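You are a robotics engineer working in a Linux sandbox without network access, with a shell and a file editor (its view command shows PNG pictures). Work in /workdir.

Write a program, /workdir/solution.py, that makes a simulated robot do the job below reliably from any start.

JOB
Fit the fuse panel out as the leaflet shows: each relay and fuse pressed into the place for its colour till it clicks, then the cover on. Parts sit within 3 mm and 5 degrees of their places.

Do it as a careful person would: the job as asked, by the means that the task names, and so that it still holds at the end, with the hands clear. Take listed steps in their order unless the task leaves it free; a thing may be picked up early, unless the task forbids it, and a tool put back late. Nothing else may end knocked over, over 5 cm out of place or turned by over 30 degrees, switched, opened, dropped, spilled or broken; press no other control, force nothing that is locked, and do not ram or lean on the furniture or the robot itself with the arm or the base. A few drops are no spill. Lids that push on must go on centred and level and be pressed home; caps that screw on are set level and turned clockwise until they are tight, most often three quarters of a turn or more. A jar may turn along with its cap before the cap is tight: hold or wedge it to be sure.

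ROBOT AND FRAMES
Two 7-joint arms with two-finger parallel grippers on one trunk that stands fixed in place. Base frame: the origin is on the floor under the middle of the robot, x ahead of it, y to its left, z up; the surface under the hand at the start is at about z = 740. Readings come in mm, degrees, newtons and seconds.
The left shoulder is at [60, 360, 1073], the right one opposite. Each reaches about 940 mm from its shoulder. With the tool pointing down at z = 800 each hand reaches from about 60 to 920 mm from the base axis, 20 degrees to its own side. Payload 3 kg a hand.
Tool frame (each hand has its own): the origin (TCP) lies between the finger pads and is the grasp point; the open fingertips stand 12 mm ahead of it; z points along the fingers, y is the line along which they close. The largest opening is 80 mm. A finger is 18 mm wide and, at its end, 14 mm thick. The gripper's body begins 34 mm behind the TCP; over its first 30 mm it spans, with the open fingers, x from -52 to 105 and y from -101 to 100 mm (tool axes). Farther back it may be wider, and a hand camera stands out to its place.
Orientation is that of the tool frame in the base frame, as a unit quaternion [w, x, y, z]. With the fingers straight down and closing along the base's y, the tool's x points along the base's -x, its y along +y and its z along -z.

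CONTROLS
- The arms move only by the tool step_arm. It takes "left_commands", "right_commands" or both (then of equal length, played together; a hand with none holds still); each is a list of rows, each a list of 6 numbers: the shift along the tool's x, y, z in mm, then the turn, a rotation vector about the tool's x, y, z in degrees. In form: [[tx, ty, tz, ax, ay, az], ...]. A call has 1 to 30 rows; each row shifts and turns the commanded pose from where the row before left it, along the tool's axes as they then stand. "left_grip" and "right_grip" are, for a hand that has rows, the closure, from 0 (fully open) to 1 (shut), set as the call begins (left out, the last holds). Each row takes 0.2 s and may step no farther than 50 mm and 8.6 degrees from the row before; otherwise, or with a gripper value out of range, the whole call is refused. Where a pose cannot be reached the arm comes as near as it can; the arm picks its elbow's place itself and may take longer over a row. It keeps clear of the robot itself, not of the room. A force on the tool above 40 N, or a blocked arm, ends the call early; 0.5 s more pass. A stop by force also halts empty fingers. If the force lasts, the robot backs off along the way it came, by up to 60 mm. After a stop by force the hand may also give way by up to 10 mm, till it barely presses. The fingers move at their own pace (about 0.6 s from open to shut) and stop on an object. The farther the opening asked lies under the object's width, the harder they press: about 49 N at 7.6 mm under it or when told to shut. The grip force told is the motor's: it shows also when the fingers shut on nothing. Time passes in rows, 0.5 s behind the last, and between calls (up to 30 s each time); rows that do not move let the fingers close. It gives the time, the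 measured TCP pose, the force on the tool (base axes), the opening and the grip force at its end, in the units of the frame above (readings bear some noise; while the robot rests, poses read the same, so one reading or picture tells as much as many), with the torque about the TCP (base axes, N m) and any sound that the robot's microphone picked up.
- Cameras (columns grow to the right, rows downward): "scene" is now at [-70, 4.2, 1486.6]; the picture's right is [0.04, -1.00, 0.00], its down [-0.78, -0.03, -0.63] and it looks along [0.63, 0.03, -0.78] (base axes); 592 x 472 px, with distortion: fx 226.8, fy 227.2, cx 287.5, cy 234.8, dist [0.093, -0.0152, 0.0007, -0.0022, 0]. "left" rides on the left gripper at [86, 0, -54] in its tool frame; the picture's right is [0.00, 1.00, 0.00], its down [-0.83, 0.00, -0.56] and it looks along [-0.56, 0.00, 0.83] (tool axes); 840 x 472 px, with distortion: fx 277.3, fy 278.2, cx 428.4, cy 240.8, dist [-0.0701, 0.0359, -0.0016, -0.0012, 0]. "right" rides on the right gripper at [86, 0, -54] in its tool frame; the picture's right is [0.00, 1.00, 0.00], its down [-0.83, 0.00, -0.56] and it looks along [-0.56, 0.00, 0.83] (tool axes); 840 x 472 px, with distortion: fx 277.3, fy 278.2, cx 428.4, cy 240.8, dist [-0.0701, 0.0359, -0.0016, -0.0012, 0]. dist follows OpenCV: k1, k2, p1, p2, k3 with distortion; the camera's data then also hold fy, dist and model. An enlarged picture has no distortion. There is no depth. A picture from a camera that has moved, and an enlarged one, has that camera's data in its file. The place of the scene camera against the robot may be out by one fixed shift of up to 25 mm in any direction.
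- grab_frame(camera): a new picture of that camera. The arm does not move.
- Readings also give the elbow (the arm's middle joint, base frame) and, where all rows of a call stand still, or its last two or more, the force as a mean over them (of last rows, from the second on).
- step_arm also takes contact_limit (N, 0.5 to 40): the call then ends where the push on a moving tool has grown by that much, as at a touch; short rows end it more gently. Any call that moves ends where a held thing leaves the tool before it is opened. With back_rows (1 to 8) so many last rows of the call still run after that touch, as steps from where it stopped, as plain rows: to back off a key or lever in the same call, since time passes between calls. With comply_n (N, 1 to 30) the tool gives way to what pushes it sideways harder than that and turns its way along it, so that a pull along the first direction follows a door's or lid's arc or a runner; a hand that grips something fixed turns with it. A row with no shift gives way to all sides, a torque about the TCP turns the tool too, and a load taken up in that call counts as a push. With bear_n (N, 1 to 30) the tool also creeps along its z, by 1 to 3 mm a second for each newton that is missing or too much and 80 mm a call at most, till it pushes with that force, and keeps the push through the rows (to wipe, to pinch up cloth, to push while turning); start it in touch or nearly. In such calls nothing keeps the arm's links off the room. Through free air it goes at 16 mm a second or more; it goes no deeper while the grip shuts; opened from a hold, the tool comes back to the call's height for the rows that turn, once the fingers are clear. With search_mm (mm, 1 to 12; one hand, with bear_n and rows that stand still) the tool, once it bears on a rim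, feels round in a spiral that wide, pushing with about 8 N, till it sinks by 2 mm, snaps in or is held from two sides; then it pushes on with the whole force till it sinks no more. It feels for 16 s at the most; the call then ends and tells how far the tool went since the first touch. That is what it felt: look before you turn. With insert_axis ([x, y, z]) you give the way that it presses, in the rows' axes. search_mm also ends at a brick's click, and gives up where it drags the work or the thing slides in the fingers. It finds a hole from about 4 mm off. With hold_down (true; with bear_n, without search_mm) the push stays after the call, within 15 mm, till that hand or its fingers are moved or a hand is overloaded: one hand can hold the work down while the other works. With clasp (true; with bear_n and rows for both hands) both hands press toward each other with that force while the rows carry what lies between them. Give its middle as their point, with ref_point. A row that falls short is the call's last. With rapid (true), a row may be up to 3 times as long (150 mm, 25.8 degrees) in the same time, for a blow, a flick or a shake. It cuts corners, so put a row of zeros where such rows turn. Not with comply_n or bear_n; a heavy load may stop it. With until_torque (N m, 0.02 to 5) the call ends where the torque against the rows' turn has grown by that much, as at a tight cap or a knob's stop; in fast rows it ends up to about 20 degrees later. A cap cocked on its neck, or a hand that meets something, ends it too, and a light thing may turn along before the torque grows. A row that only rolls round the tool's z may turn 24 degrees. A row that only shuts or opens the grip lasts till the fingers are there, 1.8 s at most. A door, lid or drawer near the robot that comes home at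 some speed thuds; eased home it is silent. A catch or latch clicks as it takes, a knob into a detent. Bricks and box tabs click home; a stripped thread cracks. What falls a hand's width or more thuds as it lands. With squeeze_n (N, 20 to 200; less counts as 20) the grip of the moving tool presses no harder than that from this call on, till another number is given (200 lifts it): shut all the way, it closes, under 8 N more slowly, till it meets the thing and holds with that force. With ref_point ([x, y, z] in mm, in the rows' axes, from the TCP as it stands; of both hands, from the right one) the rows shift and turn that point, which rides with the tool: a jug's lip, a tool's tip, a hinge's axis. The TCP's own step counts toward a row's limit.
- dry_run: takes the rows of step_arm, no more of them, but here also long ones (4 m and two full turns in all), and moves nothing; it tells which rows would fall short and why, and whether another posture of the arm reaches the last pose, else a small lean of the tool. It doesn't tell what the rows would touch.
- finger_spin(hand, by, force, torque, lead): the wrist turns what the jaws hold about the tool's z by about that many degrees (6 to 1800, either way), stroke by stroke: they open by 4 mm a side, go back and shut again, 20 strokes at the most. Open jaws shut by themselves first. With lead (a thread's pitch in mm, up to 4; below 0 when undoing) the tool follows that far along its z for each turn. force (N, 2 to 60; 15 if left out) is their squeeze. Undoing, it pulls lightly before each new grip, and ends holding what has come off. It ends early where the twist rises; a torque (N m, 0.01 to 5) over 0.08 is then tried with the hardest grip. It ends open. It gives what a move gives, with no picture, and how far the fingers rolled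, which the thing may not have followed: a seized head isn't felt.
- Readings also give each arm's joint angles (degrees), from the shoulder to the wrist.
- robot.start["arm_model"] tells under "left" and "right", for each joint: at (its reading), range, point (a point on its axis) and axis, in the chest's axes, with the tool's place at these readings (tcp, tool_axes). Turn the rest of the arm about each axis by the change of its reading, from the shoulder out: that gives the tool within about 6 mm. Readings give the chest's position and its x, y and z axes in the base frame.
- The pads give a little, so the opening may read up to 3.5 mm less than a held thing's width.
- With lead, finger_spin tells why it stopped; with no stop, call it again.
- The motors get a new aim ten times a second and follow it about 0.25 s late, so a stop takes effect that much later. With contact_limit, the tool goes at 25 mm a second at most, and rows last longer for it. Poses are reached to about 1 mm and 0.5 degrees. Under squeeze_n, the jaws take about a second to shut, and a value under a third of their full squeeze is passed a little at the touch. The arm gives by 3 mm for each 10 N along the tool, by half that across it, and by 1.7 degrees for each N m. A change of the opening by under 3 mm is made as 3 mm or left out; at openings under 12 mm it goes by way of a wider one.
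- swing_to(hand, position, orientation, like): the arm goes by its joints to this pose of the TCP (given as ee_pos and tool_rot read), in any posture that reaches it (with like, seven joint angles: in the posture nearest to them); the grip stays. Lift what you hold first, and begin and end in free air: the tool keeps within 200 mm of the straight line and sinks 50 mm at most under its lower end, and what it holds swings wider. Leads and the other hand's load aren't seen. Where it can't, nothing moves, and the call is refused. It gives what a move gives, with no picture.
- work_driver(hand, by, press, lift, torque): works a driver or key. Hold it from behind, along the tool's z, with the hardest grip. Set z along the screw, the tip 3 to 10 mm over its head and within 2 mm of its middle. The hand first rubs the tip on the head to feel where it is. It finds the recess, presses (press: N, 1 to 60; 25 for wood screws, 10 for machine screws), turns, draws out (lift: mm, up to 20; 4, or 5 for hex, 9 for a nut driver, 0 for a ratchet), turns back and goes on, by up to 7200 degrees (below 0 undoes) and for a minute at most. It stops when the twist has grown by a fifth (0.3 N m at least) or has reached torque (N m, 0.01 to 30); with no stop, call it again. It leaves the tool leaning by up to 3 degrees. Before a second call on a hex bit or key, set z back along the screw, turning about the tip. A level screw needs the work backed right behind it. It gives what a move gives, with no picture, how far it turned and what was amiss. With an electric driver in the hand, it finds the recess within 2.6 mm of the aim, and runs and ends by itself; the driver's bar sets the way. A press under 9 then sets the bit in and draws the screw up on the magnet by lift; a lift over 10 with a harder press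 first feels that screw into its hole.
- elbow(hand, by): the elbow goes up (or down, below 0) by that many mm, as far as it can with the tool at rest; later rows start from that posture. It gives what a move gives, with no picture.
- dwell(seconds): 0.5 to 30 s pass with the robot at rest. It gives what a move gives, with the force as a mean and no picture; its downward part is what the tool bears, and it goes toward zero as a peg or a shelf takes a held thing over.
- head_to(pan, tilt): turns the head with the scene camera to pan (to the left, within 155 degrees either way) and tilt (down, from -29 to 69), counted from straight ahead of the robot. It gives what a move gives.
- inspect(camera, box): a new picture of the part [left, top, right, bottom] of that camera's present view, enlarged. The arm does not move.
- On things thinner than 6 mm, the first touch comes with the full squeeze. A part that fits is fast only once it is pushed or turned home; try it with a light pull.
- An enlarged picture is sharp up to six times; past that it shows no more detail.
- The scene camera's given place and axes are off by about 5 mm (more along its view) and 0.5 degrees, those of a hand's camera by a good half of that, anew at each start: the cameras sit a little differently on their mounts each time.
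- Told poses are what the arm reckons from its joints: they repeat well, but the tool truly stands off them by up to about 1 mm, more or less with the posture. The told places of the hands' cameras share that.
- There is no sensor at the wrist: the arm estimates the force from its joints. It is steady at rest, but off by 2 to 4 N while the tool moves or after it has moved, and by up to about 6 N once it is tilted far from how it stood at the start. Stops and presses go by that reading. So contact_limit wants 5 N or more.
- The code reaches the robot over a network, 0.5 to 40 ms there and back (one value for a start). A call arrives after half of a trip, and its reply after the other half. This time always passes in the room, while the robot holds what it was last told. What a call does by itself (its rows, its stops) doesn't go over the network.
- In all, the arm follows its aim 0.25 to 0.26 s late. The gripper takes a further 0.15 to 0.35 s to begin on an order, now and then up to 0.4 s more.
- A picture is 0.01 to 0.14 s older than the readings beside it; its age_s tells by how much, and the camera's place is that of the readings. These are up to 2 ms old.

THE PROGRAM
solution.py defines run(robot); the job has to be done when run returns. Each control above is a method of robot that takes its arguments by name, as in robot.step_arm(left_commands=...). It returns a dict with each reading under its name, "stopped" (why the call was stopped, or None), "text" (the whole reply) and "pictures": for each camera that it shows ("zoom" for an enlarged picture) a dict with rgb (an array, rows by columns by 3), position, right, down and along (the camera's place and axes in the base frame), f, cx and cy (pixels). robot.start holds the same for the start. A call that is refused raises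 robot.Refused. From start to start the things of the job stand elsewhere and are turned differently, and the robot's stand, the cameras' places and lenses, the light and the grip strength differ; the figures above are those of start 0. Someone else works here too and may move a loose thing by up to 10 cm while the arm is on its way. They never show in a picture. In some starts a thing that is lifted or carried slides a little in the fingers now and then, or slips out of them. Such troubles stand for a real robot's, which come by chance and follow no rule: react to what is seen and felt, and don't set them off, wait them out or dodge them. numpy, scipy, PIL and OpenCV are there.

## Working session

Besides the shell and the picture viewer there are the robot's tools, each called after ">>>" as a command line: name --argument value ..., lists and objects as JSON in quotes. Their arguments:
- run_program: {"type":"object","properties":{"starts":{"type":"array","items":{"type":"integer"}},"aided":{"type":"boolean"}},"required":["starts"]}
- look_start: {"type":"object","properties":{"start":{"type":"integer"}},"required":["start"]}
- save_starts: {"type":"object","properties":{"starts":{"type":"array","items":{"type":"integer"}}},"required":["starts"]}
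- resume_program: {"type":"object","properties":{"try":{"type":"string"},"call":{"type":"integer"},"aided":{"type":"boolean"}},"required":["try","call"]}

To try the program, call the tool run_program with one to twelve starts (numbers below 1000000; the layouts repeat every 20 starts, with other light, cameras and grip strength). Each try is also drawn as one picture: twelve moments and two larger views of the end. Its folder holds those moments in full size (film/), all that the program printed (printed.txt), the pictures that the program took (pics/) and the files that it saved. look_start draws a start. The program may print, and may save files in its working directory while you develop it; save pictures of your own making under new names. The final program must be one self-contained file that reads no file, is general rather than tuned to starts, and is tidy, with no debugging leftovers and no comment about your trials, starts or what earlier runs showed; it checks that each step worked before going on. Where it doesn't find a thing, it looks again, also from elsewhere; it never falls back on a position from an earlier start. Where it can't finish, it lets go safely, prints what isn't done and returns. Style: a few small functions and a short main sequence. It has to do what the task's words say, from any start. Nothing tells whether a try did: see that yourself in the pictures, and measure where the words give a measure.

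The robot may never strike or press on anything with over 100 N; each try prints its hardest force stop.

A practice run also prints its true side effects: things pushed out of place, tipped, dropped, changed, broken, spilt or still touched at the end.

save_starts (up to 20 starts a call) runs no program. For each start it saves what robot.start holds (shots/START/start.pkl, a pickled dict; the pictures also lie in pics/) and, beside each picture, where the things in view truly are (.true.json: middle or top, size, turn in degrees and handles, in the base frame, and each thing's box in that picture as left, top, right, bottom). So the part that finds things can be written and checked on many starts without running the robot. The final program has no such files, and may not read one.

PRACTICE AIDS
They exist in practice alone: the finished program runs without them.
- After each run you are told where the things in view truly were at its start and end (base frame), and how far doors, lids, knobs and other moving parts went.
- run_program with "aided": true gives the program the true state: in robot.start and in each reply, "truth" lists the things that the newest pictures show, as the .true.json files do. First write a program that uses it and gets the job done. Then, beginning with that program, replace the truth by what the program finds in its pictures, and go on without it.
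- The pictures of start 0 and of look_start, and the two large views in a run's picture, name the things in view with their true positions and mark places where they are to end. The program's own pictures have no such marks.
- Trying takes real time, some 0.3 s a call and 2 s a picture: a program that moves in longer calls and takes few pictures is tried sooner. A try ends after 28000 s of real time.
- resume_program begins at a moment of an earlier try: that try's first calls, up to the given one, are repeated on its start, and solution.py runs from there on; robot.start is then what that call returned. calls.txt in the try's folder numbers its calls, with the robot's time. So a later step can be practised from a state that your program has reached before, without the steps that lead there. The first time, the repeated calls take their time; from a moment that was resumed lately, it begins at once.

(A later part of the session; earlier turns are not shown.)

>>> run_program --starts '[100,101,102,103,104,105,106,107,108,109]' --aided false

```text
start 100: the program ran to its end; ended at 864 s after 575 calls; force stops 1, the hardest at 40 N; side effects: none; picture: runs/035_start100/film.png
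truly, at the start (base frame, mm): fuse panel cover middle [759.0, -443.0, 768.0], turned 110.0 degrees; green blade fuse middle [605.0, 437.0, 744.0], turned 82.0 degrees; red blade fuse middle [690.0, 359.0, 744.0], turned 98.0 degrees; yellow blade fuse middle [717.0, 124.0, 744.0], turned -47.0 degrees; blue blade fuse middle [415.0, 58.0, 744.0], turned 68.0 degrees; yellow blade fuse middle [652.0, 212.0, 744.0], turned -32.0 degrees; orange blade fuse middle [373.0, 132.0, 744.0], turned 0.0 degrees; green blade fuse middle [655.0, 123.0, 744.0], turned -20.0 degrees; white plug-in relay middle [626.0, -230.0, 751.0], turned -137.0 degrees; purple plug-in relay middle [722.0, -223.0, 751.0], turned 46.0 degrees; purple plug-in relay middle [734.0, -35.0, 751.0], turned -8.0 degrees; teal plug-in relay middle [461.0, -69.0, 751.0], turned -120.0 degrees; relay strip middle [535.0, -335.0, 749.0], turned -90.0 degrees; fuse strip middle [565.0, 255.0, 749.0], turned -90.0 degrees
truly, at the end (base frame, mm): fuse panel cover middle [575.0, -50.0, 792.0], turned 90.0 degrees; green blade fuse middle [553.0, 37.0, 775.0], turned 90.0 degrees; red blade fuse middle [553.0, 8.0, 775.0], turned 90.0 degrees; yellow blade fuse middle [553.0, -79.0, 775.0], turned 90.0 degrees; blue blade fuse middle [553.0, -50.0, 775.0], turned 90.0 degrees; yellow blade fuse middle [553.0, -21.0, 775.0], turned 90.0 degrees; orange blade fuse middle [553.0, -108.0, 775.0], turned 90.0 degrees; green blade fuse middle [553.0, -137.0, 775.0], turned 90.0 degrees; white plug-in relay middle [603.0, 25.0, 778.0], turned -90.0 degrees; purple plug-in relay middle [603.0, -25.0, 778.0], turned -90.0 degrees; purple plug-in relay middle [603.0, -75.0, 778.0], turned -90.0 degrees; teal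 plug-in relay middle [603.0, -125.0, 779.0], turned -90.0 degrees; relay strip middle [535.0, -335.0, 749.0], turned -90.0 degrees; fuse strip middle [565.0, 255.0, 749.0], turned -90.0 degrees

start 101: the program ran to its end; ended at 862 s after 580 calls; force stops 0; side effects: none; picture: runs/035_start101/film.png
truly, at the start (base frame, mm): fuse panel cover middle [687.0, -440.0, 768.0], turned -108.0 degrees; green blade fuse middle [702.0, 305.0, 744.0], turned -39.0 degrees; red blade fuse middle [437.0, 169.0, 744.0], turned -51.0 degrees; yellow blade fuse middle [686.0, 143.0, 744.0], turned -8.0 degrees; blue blade fuse middle [407.0, 231.0, 744.0], turned -11.0 degrees; yellow blade fuse middle [420.0, 40.0, 744.0], turned 86.0 degrees; orange blade fuse middle [362.0, 332.0, 744.0], turned -176.0 degrees; green blade fuse middle [724.0, 236.0, 744.0], turned 140.0 degrees; white plug-in relay middle [694.0, -174.0, 751.0], turned 139.0 degrees; purple plug-in relay middle [444.0, -407.0, 751.0], turned -148.0 degrees; purple plug-in relay middle [736.0, -36.0, 751.0], turned 143.0 degrees; teal plug-in relay middle [458.0, -214.0, 751.0], turned 48.0 degrees; relay strip middle [495.0, -270.0, 749.0], turned -109.0 degrees; fuse strip middle [565.0, 305.0, 749.0], turned -90.0 degrees; leaflet middle [889.0, -73.0, 873.0], turned -93.0 degrees
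truly, at the end (base frame, mm): fuse panel cover middle [575.0, 0.0, 792.0], turned -90.0 degrees; green blade fuse middle [553.0, 87.0, 775.0], turned -90.0 degrees; red blade fuse middle [553.0, 58.0, 775.0], turned -90.0 degrees; yellow blade fuse middle [552.0, -29.0, 775.0], turned 90.0 degrees; blue blade fuse middle [553.0, 0.0, 775.0], turned 90.0 degrees; yellow blade fuse middle [553.0, 29.0, 775.0], turned 90.0 degrees; orange blade fuse middle [553.0, -58.0, 775.0], turned 90.0 degrees; green blade fuse middle [553.0, -87.0, 775.0], turned 90.0 degrees; white plug-in relay middle [603.0, 75.0, 779.0], turned -90.0 degrees; purple plug-in relay middle [603.0, 25.0, 778.0], turned -90.0 degrees; purple plug-in relay middle [603.0, -25.0, 779.0], turned -90.0 degrees; teal plug-in relay middle [603.0, -75.0, 778.0], turned -90.0 degrees; relay strip middle [495.0, -270.0, 749.0], turned -109.0 degrees; fuse strip middle [565.0, 305.0, 749.0], turned -90.0 degrees

start 102: the program ran to its end; ended at 870 s after 604 calls; force stops 0; side effects: none; picture: runs/035_start102/film.png
truly, at the start (base frame, mm): fuse panel cover middle [914.0, -299.0, 768.0], turned 26.0 degrees; green blade fuse middle [787.0, -159.0, 744.0], turned 57.0 degrees; red blade fuse middle [768.0, 164.0, 744.0], turned -138.0 degrees; yellow blade fuse middle [552.0, 48.0, 744.0], turned -112.0 degrees; blue blade fuse middle [796.0, 35.0, 744.0], turned 152.0 degrees; yellow blade fuse middle [746.0, 354.0, 744.0], turned -127.0 degrees; orange blade fuse middle [585.0, 158.0, 744.0], turned -121.0 degrees; green blade fuse middle [744.0, 274.0, 744.0], turned -104.0 degrees; white plug-in relay middle [538.0, -377.0, 751.0], turned -153.0 degrees;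 purple plug-in relay middle [475.0, -200.0, 751.0], turned -51.0 degrees; purple plug-in relay middle [794.0, -458.0, 751.0], turned 53.0 degrees; teal plug-in relay middle [517.0, -69.0, 751.0], turned 59.0 degrees; relay strip middle [635.0, -335.0, 749.0], turned -90.0 degrees; fuse strip middle [665.0, 255.0, 749.0], turned -90.0 degrees
truly, at the end (base frame, mm): fuse panel cover middle [675.0, -50.0, 792.0], turned 90.0 degrees; green blade fuse middle [653.0, 37.0, 775.0], turned -90.0 degrees; red blade fuse middle [653.0, 8.0, 775.0], turned 90.0 degrees; yellow blade fuse middle [653.0, -79.0, 775.0], turned 90.0 degrees; blue blade fuse middle [653.0, -50.0, 775.0], turned 90.0 degrees; yellow blade fuse middle [653.0, -21.0, 775.0], turned 90.0 degrees; orange blade fuse middle [653.0, -108.0, 775.0], turned 90.0 degrees; green blade fuse middle [653.0, -137.0, 775.0], turned 90.0 degrees; white plug-in relay middle [703.0, 25.0, 779.0], turned -90.0 degrees; purple plug-in relay middle [703.0, -75.0, 778.0], turned -90.0 degrees; purple plug-in relay middle [703.0, -25.0, 778.0], turned -90.0 degrees; teal plug-in relay middle [703.0, -125.0, 778.0], turned 90.0 degrees; relay strip middle [635.0, -335.0, 749.0], turned -90.0 degrees; fuse strip middle [665.0, 255.0, 749.0], turned -90.0 degrees

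start 103: the program ran to its end; ended at 924 s after 633 calls; force stops 0; side effects: none; picture: runs/035_start103/film.png
truly, at the start (base frame, mm): fuse panel cover middle [758.0, -380.0, 768.0], turned 23.0 degrees; green blade fuse middle [798.0, 190.0, 744.0], turned -57.0 degrees; red blade fuse middle [740.0, 380.0, 744.0], turned 114.0 degrees; yellow blade fuse middle [731.0, 216.0, 744.0], turned -106.0 degrees; blue blade fuse middle [629.0, 493.0, 744.0], turned -96.0 degrees; yellow blade fuse middle [427.0, 308.0, 744.0], turned 57.0 degrees; orange blade fuse middle [753.0, 30.0, 744.0], turned -160.0 degrees; green blade fuse middle [589.0, 133.0, 748.0], turned 90.0 degrees; white plug-in relay middle [427.0, -414.0, 751.0], turned 23.0 degrees; purple plug-in relay middle [721.0, -156.0, 751.0], turned 10.0 degrees; purple plug-in relay middle [797.0, -228.0, 751.0], turned -158.0 degrees; teal plug-in relay middle [468.0, -303.0, 751.0], turned 3.0 degrees; relay strip middle [585.0, -285.0, 749.0], turned -90.0 degrees; fuse strip middle [615.0, 305.0, 749.0], turned -90.0 degrees
truly, at the end (base frame, mm): fuse panel cover middle [625.0, 0.0, 792.0], turned 90.0 degrees; green blade fuse middle [603.0, 87.0, 775.0], turned 90.0 degrees; red blade fuse middle [604.0, 58.0, 775.0], turned 90.0 degrees; yellow blade fuse middle [603.0, 29.0, 775.0], turned 90.0 degrees; blue blade fuse middle [603.0, 0.0, 775.0], turned 90.0 degrees; yellow blade fuse middle [603.0, -29.0, 775.0], turned 90.0 degrees; orange blade fuse middle [603.0, -58.0, 775.0], turned 90.0 degrees; green blade fuse middle [603.0, -87.0, 775.0], turned 90.0 degrees; white plug-in relay middle [653.0, 75.0, 778.0], turned -90.0 degrees; purple plug-in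 relay middle [653.0, 25.0, 778.0], turned -90.0 degrees; purple plug-in relay middle [653.0, -25.0, 778.0], turned -90.0 degrees; teal plug-in relay middle [653.0, -75.0, 778.0], turned -90.0 degrees; relay strip middle [585.0, -285.0, 749.0], turned -90.0 degrees; fuse strip middle [615.0, 305.0, 749.0], turned -90.0 degrees
Setback: the fingers closed on 0.0 mm instead of 28 mm.

start 104: the program ran to its end; ended at 1128 s after 690 calls; force stops 0; side effects: none; picture: runs/035_start104/film.png
truly, at the start (base frame, mm): fuse panel cover middle [753.0, -242.0, 768.0], turned 92.0 degrees; green blade fuse middle [795.0, 211.0, 744.0], turned -59.0 degrees; red blade fuse middle [745.0, 288.0, 744.0], turned -160.0 degrees; yellow blade fuse middle [529.0, 476.0, 744.0], turned 97.0 degrees; blue blade fuse middle [684.0, 296.0, 744.0], turned -43.0 degrees; yellow blade fuse middle [756.0, 85.0, 744.0], turned -81.0 degrees; orange blade fuse middle [743.0, 386.0, 744.0], turned 79.0 degrees; green blade fuse middle [429.0, 224.0, 744.0], turned 100.0 degrees; white plug-in relay middle [481.0, -83.0, 751.0], turned 5.0 degrees; purple plug-in relay middle [762.0, -422.0, 751.0], turned 78.0 degrees; purple plug-in relay middle [475.0, -175.0, 751.0], turned 110.0 degrees; teal plug-in relay middle [579.0, -442.0, 751.0], turned 167.0 degrees; relay strip middle [585.0, -285.0, 749.0], turned -90.0 degrees; fuse strip middle [615.0, 305.0, 749.0], turned -90.0 degrees; leaflet middle [938.0, 28.0, 873.0], turned -89.0 degrees
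truly, at the end (base frame, mm): fuse panel cover middle [625.0, 0.0, 792.0], turned 90.0 degrees; green blade fuse middle [603.0, -87.0, 775.0], turned -90.0 degrees; red blade fuse middle [603.0, 58.0, 775.0], turned 90.0 degrees; yellow blade fuse middle [603.0, -29.0, 775.0], turned 90.0 degrees; blue blade fuse middle [603.0, 0.0, 775.0], turned -90.0 degrees; yellow blade fuse middle [603.0, 29.0, 775.0], turned 90.0 degrees; orange blade fuse middle [603.0, -58.0, 775.0], turned 90.0 degrees; green blade fuse middle [603.0, 87.0, 775.0], turned 90.0 degrees; white plug-in relay middle [653.0, 75.0, 778.0], turned -90.0 degrees; purple plug-in relay middle [653.0, 25.0, 778.0], turned -90.0 degrees; purple plug-in relay middle [653.0, -25.0, 778.0], turned -90.0 degrees; teal plug-in relay middle [653.0, -75.0, 778.0], turned -90.0 degrees; relay strip middle [585.0, -285.0, 749.0], turned -90.0 degrees; fuse strip middle [615.0, 305.0, 749.0], turned -90.0 degrees
Setback: the right arm was stopped: stopped in row 30 (right hand): the held thing left the tool; the commanded pose is now the measured one.
Setback: the left arm was stopped: stopped in row 30 (left hand): the held thing left the tool; the commanded pose is now the measured one.
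Setback: the left arm was stopped: stopped in row 6 (left hand): the held thing left the tool; the commanded pose is now the measured one.

start 105: the program ran to its end; ended at 1006 s after 683 calls; force stops 0; side effects: none; picture: runs/035_start105/film.png
truly, at the start (base frame, mm): fuse panel cover middle [865.0, -293.0, 768.0], turned 2.0 degrees; green blade fuse middle [651.0, 140.0, 748.0], turned 83.0 degrees; red blade fuse middle [886.0, 297.0, 744.0], turned 68.0 degrees; yellow blade fuse middle [723.0, 301.0, 744.0], turned 85.0 degrees; blue blade fuse middle [774.0, 128.0, 744.0], turned -111.0 degrees; yellow blade fuse middle [493.0, 138.0, 744.0], turned 51.0 degrees; orange blade fuse middle [732.0, 236.0, 744.0], turned -140.0 degrees; green blade fuse middle [581.0, 384.0, 744.0], turned -22.0 degrees; white plug-in relay middle [549.0, -182.0, 751.0], turned -9.0 degrees; purple plug-in relay middle [716.0, -312.0, 751.0], turned 115.0 degrees; purple plug-in relay middle [800.0, 12.0, 751.0], turned 69.0 degrees; teal plug-in relay middle [504.0, -8.0, 751.0], turned -140.0 degrees; relay strip middle [635.0, -285.0, 749.0], turned -90.0 degrees; fuse strip middle [665.0, 305.0, 749.0], turned -90.0 degrees
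truly, at the end (base frame, mm): fuse panel cover middle [675.0, 0.0, 792.0], turned 90.0 degrees; green blade fuse middle [653.0, -87.0, 775.0], turned -90.0 degrees; red blade fuse middle [653.0, 58.0, 775.0], turned 90.0 degrees; yellow blade fuse middle [653.0, 29.0, 775.0], turned 90.0 degrees; blue blade fuse middle [653.0, 0.0, 775.0], turned -90.0 degrees; yellow blade fuse middle [653.0, -29.0, 775.0], turned 90.0 degrees; orange blade fuse middle [653.0, -58.0, 775.0], turned 90.0 degrees; green blade fuse middle [653.0, 87.0, 775.0], turned 90.0 degrees; white plug-in relay middle [703.0, 75.0, 779.0], turned -90.0 degrees; purple plug-in relay middle [703.0, 25.0, 778.0], turned -90.0 degrees; purple plug-in relay middle [703.0, -25.0, 778.0], turned 90.0 degrees; teal plug-in relay middle [702.0, -75.0, 779.0], turned -90.0 degrees; relay strip middle [635.0, -285.0, 749.0], turned -90.0 degrees; fuse strip middle [665.0, 305.0, 749.0], turned -90.0 degrees

start 106: the program ran to its end; ended at 989 s after 666 calls; force stops 0; side effects: none; picture: runs/035_start106/film.png
truly, at the start (base frame, mm): fuse panel cover middle [754.0, -288.0, 768.0], turned -88.0 degrees; green blade fuse middle [503.0, 77.0, 744.0], turned 110.0 degrees; red blade fuse middle [779.0, 99.0, 744.0], turned -37.0 degrees; yellow blade fuse middle [491.0, 256.0, 744.0], turned -110.0 degrees; blue blade fuse middle [608.0, 437.0, 744.0], turned -56.0 degrees; yellow blade fuse middle [718.0, 237.0, 744.0], turned 164.0 degrees; orange blade fuse middle [560.0, 227.0, 744.0], turned -37.0 degrees; green blade fuse middle [799.0, 316.0, 744.0], turned 7.0 degrees; white plug-in relay middle [664.0, -138.0, 754.0], turned -90.0 degrees; purple plug-in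 relay middle [558.0, -342.0, 751.0], turned -109.0 degrees; purple plug-in relay middle [804.0, -4.0, 751.0], turned 17.0 degrees; teal plug-in relay middle [618.0, -454.0, 751.0], turned 94.0 degrees; fuse strip middle [665.0, 305.0, 749.0], turned -90.0 degrees; relay strip middle [635.0, -285.0, 749.0], turned -90.0 degrees
truly, at the end (base frame, mm): fuse panel cover middle [675.0, 0.0, 792.0], turned 90.0 degrees; green blade fuse middle [653.0, -87.0, 775.0], turned 90.0 degrees; red blade fuse middle [653.0, 58.0, 775.0], turned 90.0 degrees; yellow blade fuse middle [653.0, 29.0, 775.0], turned 90.0 degrees; blue blade fuse middle [653.0, 0.0, 775.0], turned 90.0 degrees; yellow blade fuse middle [652.0, -29.0, 775.0], turned 90.0 degrees; orange blade fuse middle [653.0, -58.0, 775.0], turned 90.0 degrees; green blade fuse middle [653.0, 87.0, 775.0], turned 90.0 degrees; white plug-in relay middle [703.0, 75.0, 779.0], turned -90.0 degrees; purple plug-in relay middle [703.0, -25.0, 778.0], turned -90.0 degrees; purple plug-in relay middle [703.0, 25.0, 779.0], turned -90.0 degrees; teal plug-in relay middle [703.0, -75.0, 778.0], turned -90.0 degrees; relay strip middle [635.0, -285.0, 749.0], turned -90.0 degrees; fuse strip middle [665.0, 305.0, 749.0], turned -90.0 degrees
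Setback: the right arm was stopped: stopped in row 5 (right hand): the held thing left the tool; the commanded pose is now the measured one.

start 107: the program ran to its end; ended at 904 s after 621 calls; force stops 0; side effects: none; picture: runs/035_start107/film.png
truly, at the start (base frame, mm): fuse panel cover middle [780.0, -350.0, 768.0], turned 62.0 degrees; green blade fuse middle [757.0, 309.0, 744.0], turned 40.0 degrees; red blade fuse middle [478.0, 332.0, 744.0], turned 77.0 degrees; yellow blade fuse middle [540.0, 166.0, 744.0], turned -55.0 degrees; blue blade fuse middle [505.0, 26.0, 744.0], turned 135.0 degrees; yellow blade fuse middle [618.0, 84.0, 748.0], turned 84.0 degrees; orange blade fuse middle [703.0, 238.0, 744.0], turned 161.0 degrees; green blade fuse middle [762.0, 90.0, 744.0], turned 131.0 degrees; white plug-in relay middle [488.0, -31.0, 751.0], turned -82.0 degrees; purple plug-in relay middle [606.0, -514.0, 751.0], turned 36.0 degrees; purple plug-in relay middle [432.0, -211.0, 751.0], turned -105.0 degrees; teal plug-in relay middle [443.0, -142.0, 751.0], turned -177.0 degrees; fuse strip middle [615.0, 255.0, 749.0], turned -90.0 degrees; leaflet middle [908.0, 65.0, 873.0], turned -91.0 degrees; relay strip middle [585.0, -335.0, 749.0], turned -90.0 degrees
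truly, at the end (base frame, mm): fuse panel cover middle [625.0, -50.0, 792.0], turned 90.0 degrees; green blade fuse middle [603.0, 37.0, 775.0], turned 90.0 degrees; red blade fuse middle [603.0, 8.0, 775.0], turned 90.0 degrees; yellow blade fuse middle [603.0, -79.0, 775.0], turned -90.0 degrees; blue blade fuse middle [603.0, -50.0, 775.0], turned 90.0 degrees; yellow blade fuse middle [603.0, -21.0, 775.0], turned 90.0 degrees; orange blade fuse middle [603.0, -108.0, 775.0], turned 90.0 degrees; green blade fuse middle [603.0, -137.0, 775.0], turned 90.0 degrees; white plug-in relay middle [653.0, 25.0, 779.0], turned -90.0 degrees; purple plug-in relay middle [653.0, -25.0, 779.0], turned -90.0 degrees; purple plug-in relay middle [653.0, -75.0, 778.0], turned -90.0 degrees; teal plug-in relay middle [652.0, -125.0, 779.0], turned -90.0 degrees; relay strip middle [585.0, -335.0, 749.0], turned -90.0 degrees; fuse strip middle [615.0, 255.0, 749.0], turned -90.0 degrees
Setback: the fingers closed on 0.0 mm instead of 28 mm.

start 108: the program ran to its end; ended at 920 s after 627 calls; force stops 0; side effects: none; picture: runs/035_start108/film.png
truly, at the start (base frame, mm): fuse panel cover middle [758.0, -266.0, 768.0], turned -108.0 degrees; green blade fuse middle [530.0, 437.0, 744.0], turned 62.0 degrees; red blade fuse middle [714.0, 249.0, 744.0], turned 32.0 degrees; yellow blade fuse middle [697.0, 349.0, 744.0], turned 180.0 degrees; blue blade fuse middle [751.0, 164.0, 744.0], turned -135.0 degrees; yellow blade fuse middle [527.0, 161.0, 744.0], turned 72.0 degrees; orange blade fuse middle [433.0, 244.0, 744.0], turned 161.0 degrees; green blade fuse middle [459.0, 445.0, 744.0], turned 38.0 degrees; white plug-in relay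 middle [474.0, -46.0, 751.0], turned 98.0 degrees; purple plug-in relay middle [466.0, -252.0, 751.0], turned -88.0 degrees; purple plug-in relay middle [736.0, 89.0, 751.0], turned 98.0 degrees; teal plug-in relay middle [465.0, 118.0, 751.0], turned -84.0 degrees; fuse strip middle [578.0, 376.0, 749.0], turned -92.0 degrees; relay strip middle [585.0, -185.0, 749.0], turned -90.0 degrees
truly, at the end (base frame, mm): fuse panel cover middle [625.0, 100.0, 792.0], turned -90.0 degrees; green blade fuse middle [603.0, 13.0, 775.0], turned 90.0 degrees; red blade fuse middle [603.0, 158.0, 775.0], turned 90.0 degrees; yellow blade fuse middle [603.0, 129.0, 775.0], turned 90.0 degrees; blue blade fuse middle [603.0, 100.0, 775.0], turned 90.0 degrees; yellow blade fuse middle [603.0, 71.0, 775.0], turned 90.0 degrees; orange blade fuse middle [603.0, 42.0, 775.0], turned 90.0 degrees; green blade fuse middle [603.0, 187.0, 775.0], turned 90.0 degrees; white plug-in relay middle [653.0, 175.0, 779.0], turned -90.0 degrees; purple plug-in relay middle [653.0, 75.0, 779.0], turned -90.0 degrees; purple plug-in relay middle [653.0, 125.0, 778.0], turned 90.0 degrees; teal plug-in relay middle [653.0, 25.0, 778.0], turned -90.0 degrees; fuse strip middle [578.0, 376.0, 749.0], turned -92.0 degrees; relay strip middle [585.0, -185.0, 749.0], turned -90.0 degrees

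start 109: the program ran to its end; ended at 974 s after 648 calls; force stops 0; side effects: none; picture: runs/035_start109/film.png
truly, at the start (base frame, mm): fuse panel cover middle [790.0, -266.0, 768.0], turned -28.0 degrees; green blade fuse middle [721.0, 217.0, 744.0], turned 68.0 degrees; red blade fuse middle [527.0, 57.0, 744.0], turned -19.0 degrees; yellow blade fuse middle [671.0, 315.0, 744.0], turned -175.0 degrees; blue blade fuse middle [548.0, 216.0, 744.0], turned 25.0 degrees; yellow blade fuse middle [722.0, 63.0, 744.0], turned -166.0 degrees; orange blade fuse middle [408.0, 117.0, 744.0], turned 1.0 degrees; green blade fuse middle [667.0, 538.0, 744.0], turned 54.0 degrees; white plug-in relay middle [677.0, -77.0, 757.0], turned -23.0 degrees; purple plug-in relay middle [396.0, -283.0, 751.0], turned 148.0 degrees; purple plug-in relay middle [656.0, -446.0, 751.0], turned -106.0 degrees; teal plug-in relay middle [524.0, -13.0, 751.0], turned 95.0 degrees; fuse strip middle [615.0, 355.0, 749.0], turned -90.0 degrees; relay strip middle [585.0, -235.0, 749.0], turned -90.0 degrees; leaflet middle [905.0, 102.0, 873.0], turned -96.0 degrees
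truly, at the end (base frame, mm): fuse panel cover middle [625.0, 50.0, 792.0], turned 90.0 degrees; green blade fuse middle [603.0, 137.0, 775.0], turned 90.0 degrees; red blade fuse middle [603.0, 108.0, 775.0], turned 90.0 degrees; yellow blade fuse middle [603.0, 21.0, 775.0], turned 90.0 degrees; blue blade fuse middle [603.0, 50.0, 775.0], turned 90.0 degrees; yellow blade fuse middle [603.0, 79.0, 775.0], turned 90.0 degrees; orange blade fuse middle [604.0, -8.0, 775.0], turned 90.0 degrees; green blade fuse middle [603.0, -37.0, 775.0], turned 90.0 degrees; white plug-in relay middle [653.0, 125.0, 778.0], turned -90.0 degrees; purple plug-in relay middle [653.0, 25.0, 778.0], turned -90.0 degrees; purple plug-in relay middle [653.0, 75.0, 778.0], turned -90.0 degrees; teal plug-in relay middle [653.0, -25.0, 778.0], turned 90.0 degrees; fuse strip middle [615.0, 355.0, 749.0], turned -90.0 degrees; relay strip middle [585.0, -235.0, 749.0], turned -90.0 degrees
Setback: the fingers closed on 0.0 mm instead of 29 mm.
Setback: the left arm was stopped: stopped in row 2 (left hand): the held thing left the tool; the commanded pose is now the measured one.
```

```bash
cd /workdir && ls runs | tail -12 && ls runs/035_start100 && cat runs/035_start100/printed.txt; grep -n -i -E "force|stop" runs/035_start100/calls.txt | head -20; head -5 runs/035_start100/calls.txt; tail -40 runs/035_start100/calls.txt | cut -c1-220
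```

```text
034_start30
034_start37
035_start100
035_start101
035_start102
035_start103
035_start104
035_start105
035_start106
035_start107
035_start108
035_start109
calls.txt
film
film.png
pics
printed.txt
solution.py
1 2.9 s step_arm
2 5.0 s step_arm
3 5.0 s inspect
4 6.6 s step_arm
5 8.0 s step_arm
536 798.4 s step_arm
537 800.9 s step_arm
538 802.5 s swing_to
539 804.9 s step_arm
540 805.9 s dwell
541 806.0 s inspect
542 807.1 s step_arm
543 808.1 s dwell
544 808.1 s inspect
545 810.1 s step_arm
546 816.2 s step_arm
547 817.2 s dwell
548 817.2 s inspect
549 818.6 s step_arm
550 820.1 s step_arm
551 821.2 s step_arm
552 823.2 s step_arm
553 823.9 s step_arm
554 828.6 s step_arm
555 828.6 s inspect
556 828.7 s inspect
557 832.6 s step_arm
558 833.3 s step_arm
559 834.2 s step_arm
560 834.9 s step_arm
561 841.3 s step_arm
562 842.4 s step_arm
563 843.1 s step_arm
564 844.3 s step_arm
565 845.2 s step_arm
566 849.1 s step_arm
567 852.4 s step_arm
568 853.4 s dwell
569 853.4 s inspect
570 855.3 s step_arm
571 856.3 s dwell
572 856.3 s inspect
573 859.8 s step_arm
574 861.9 s step_arm
575 863.6 s step_arm
```

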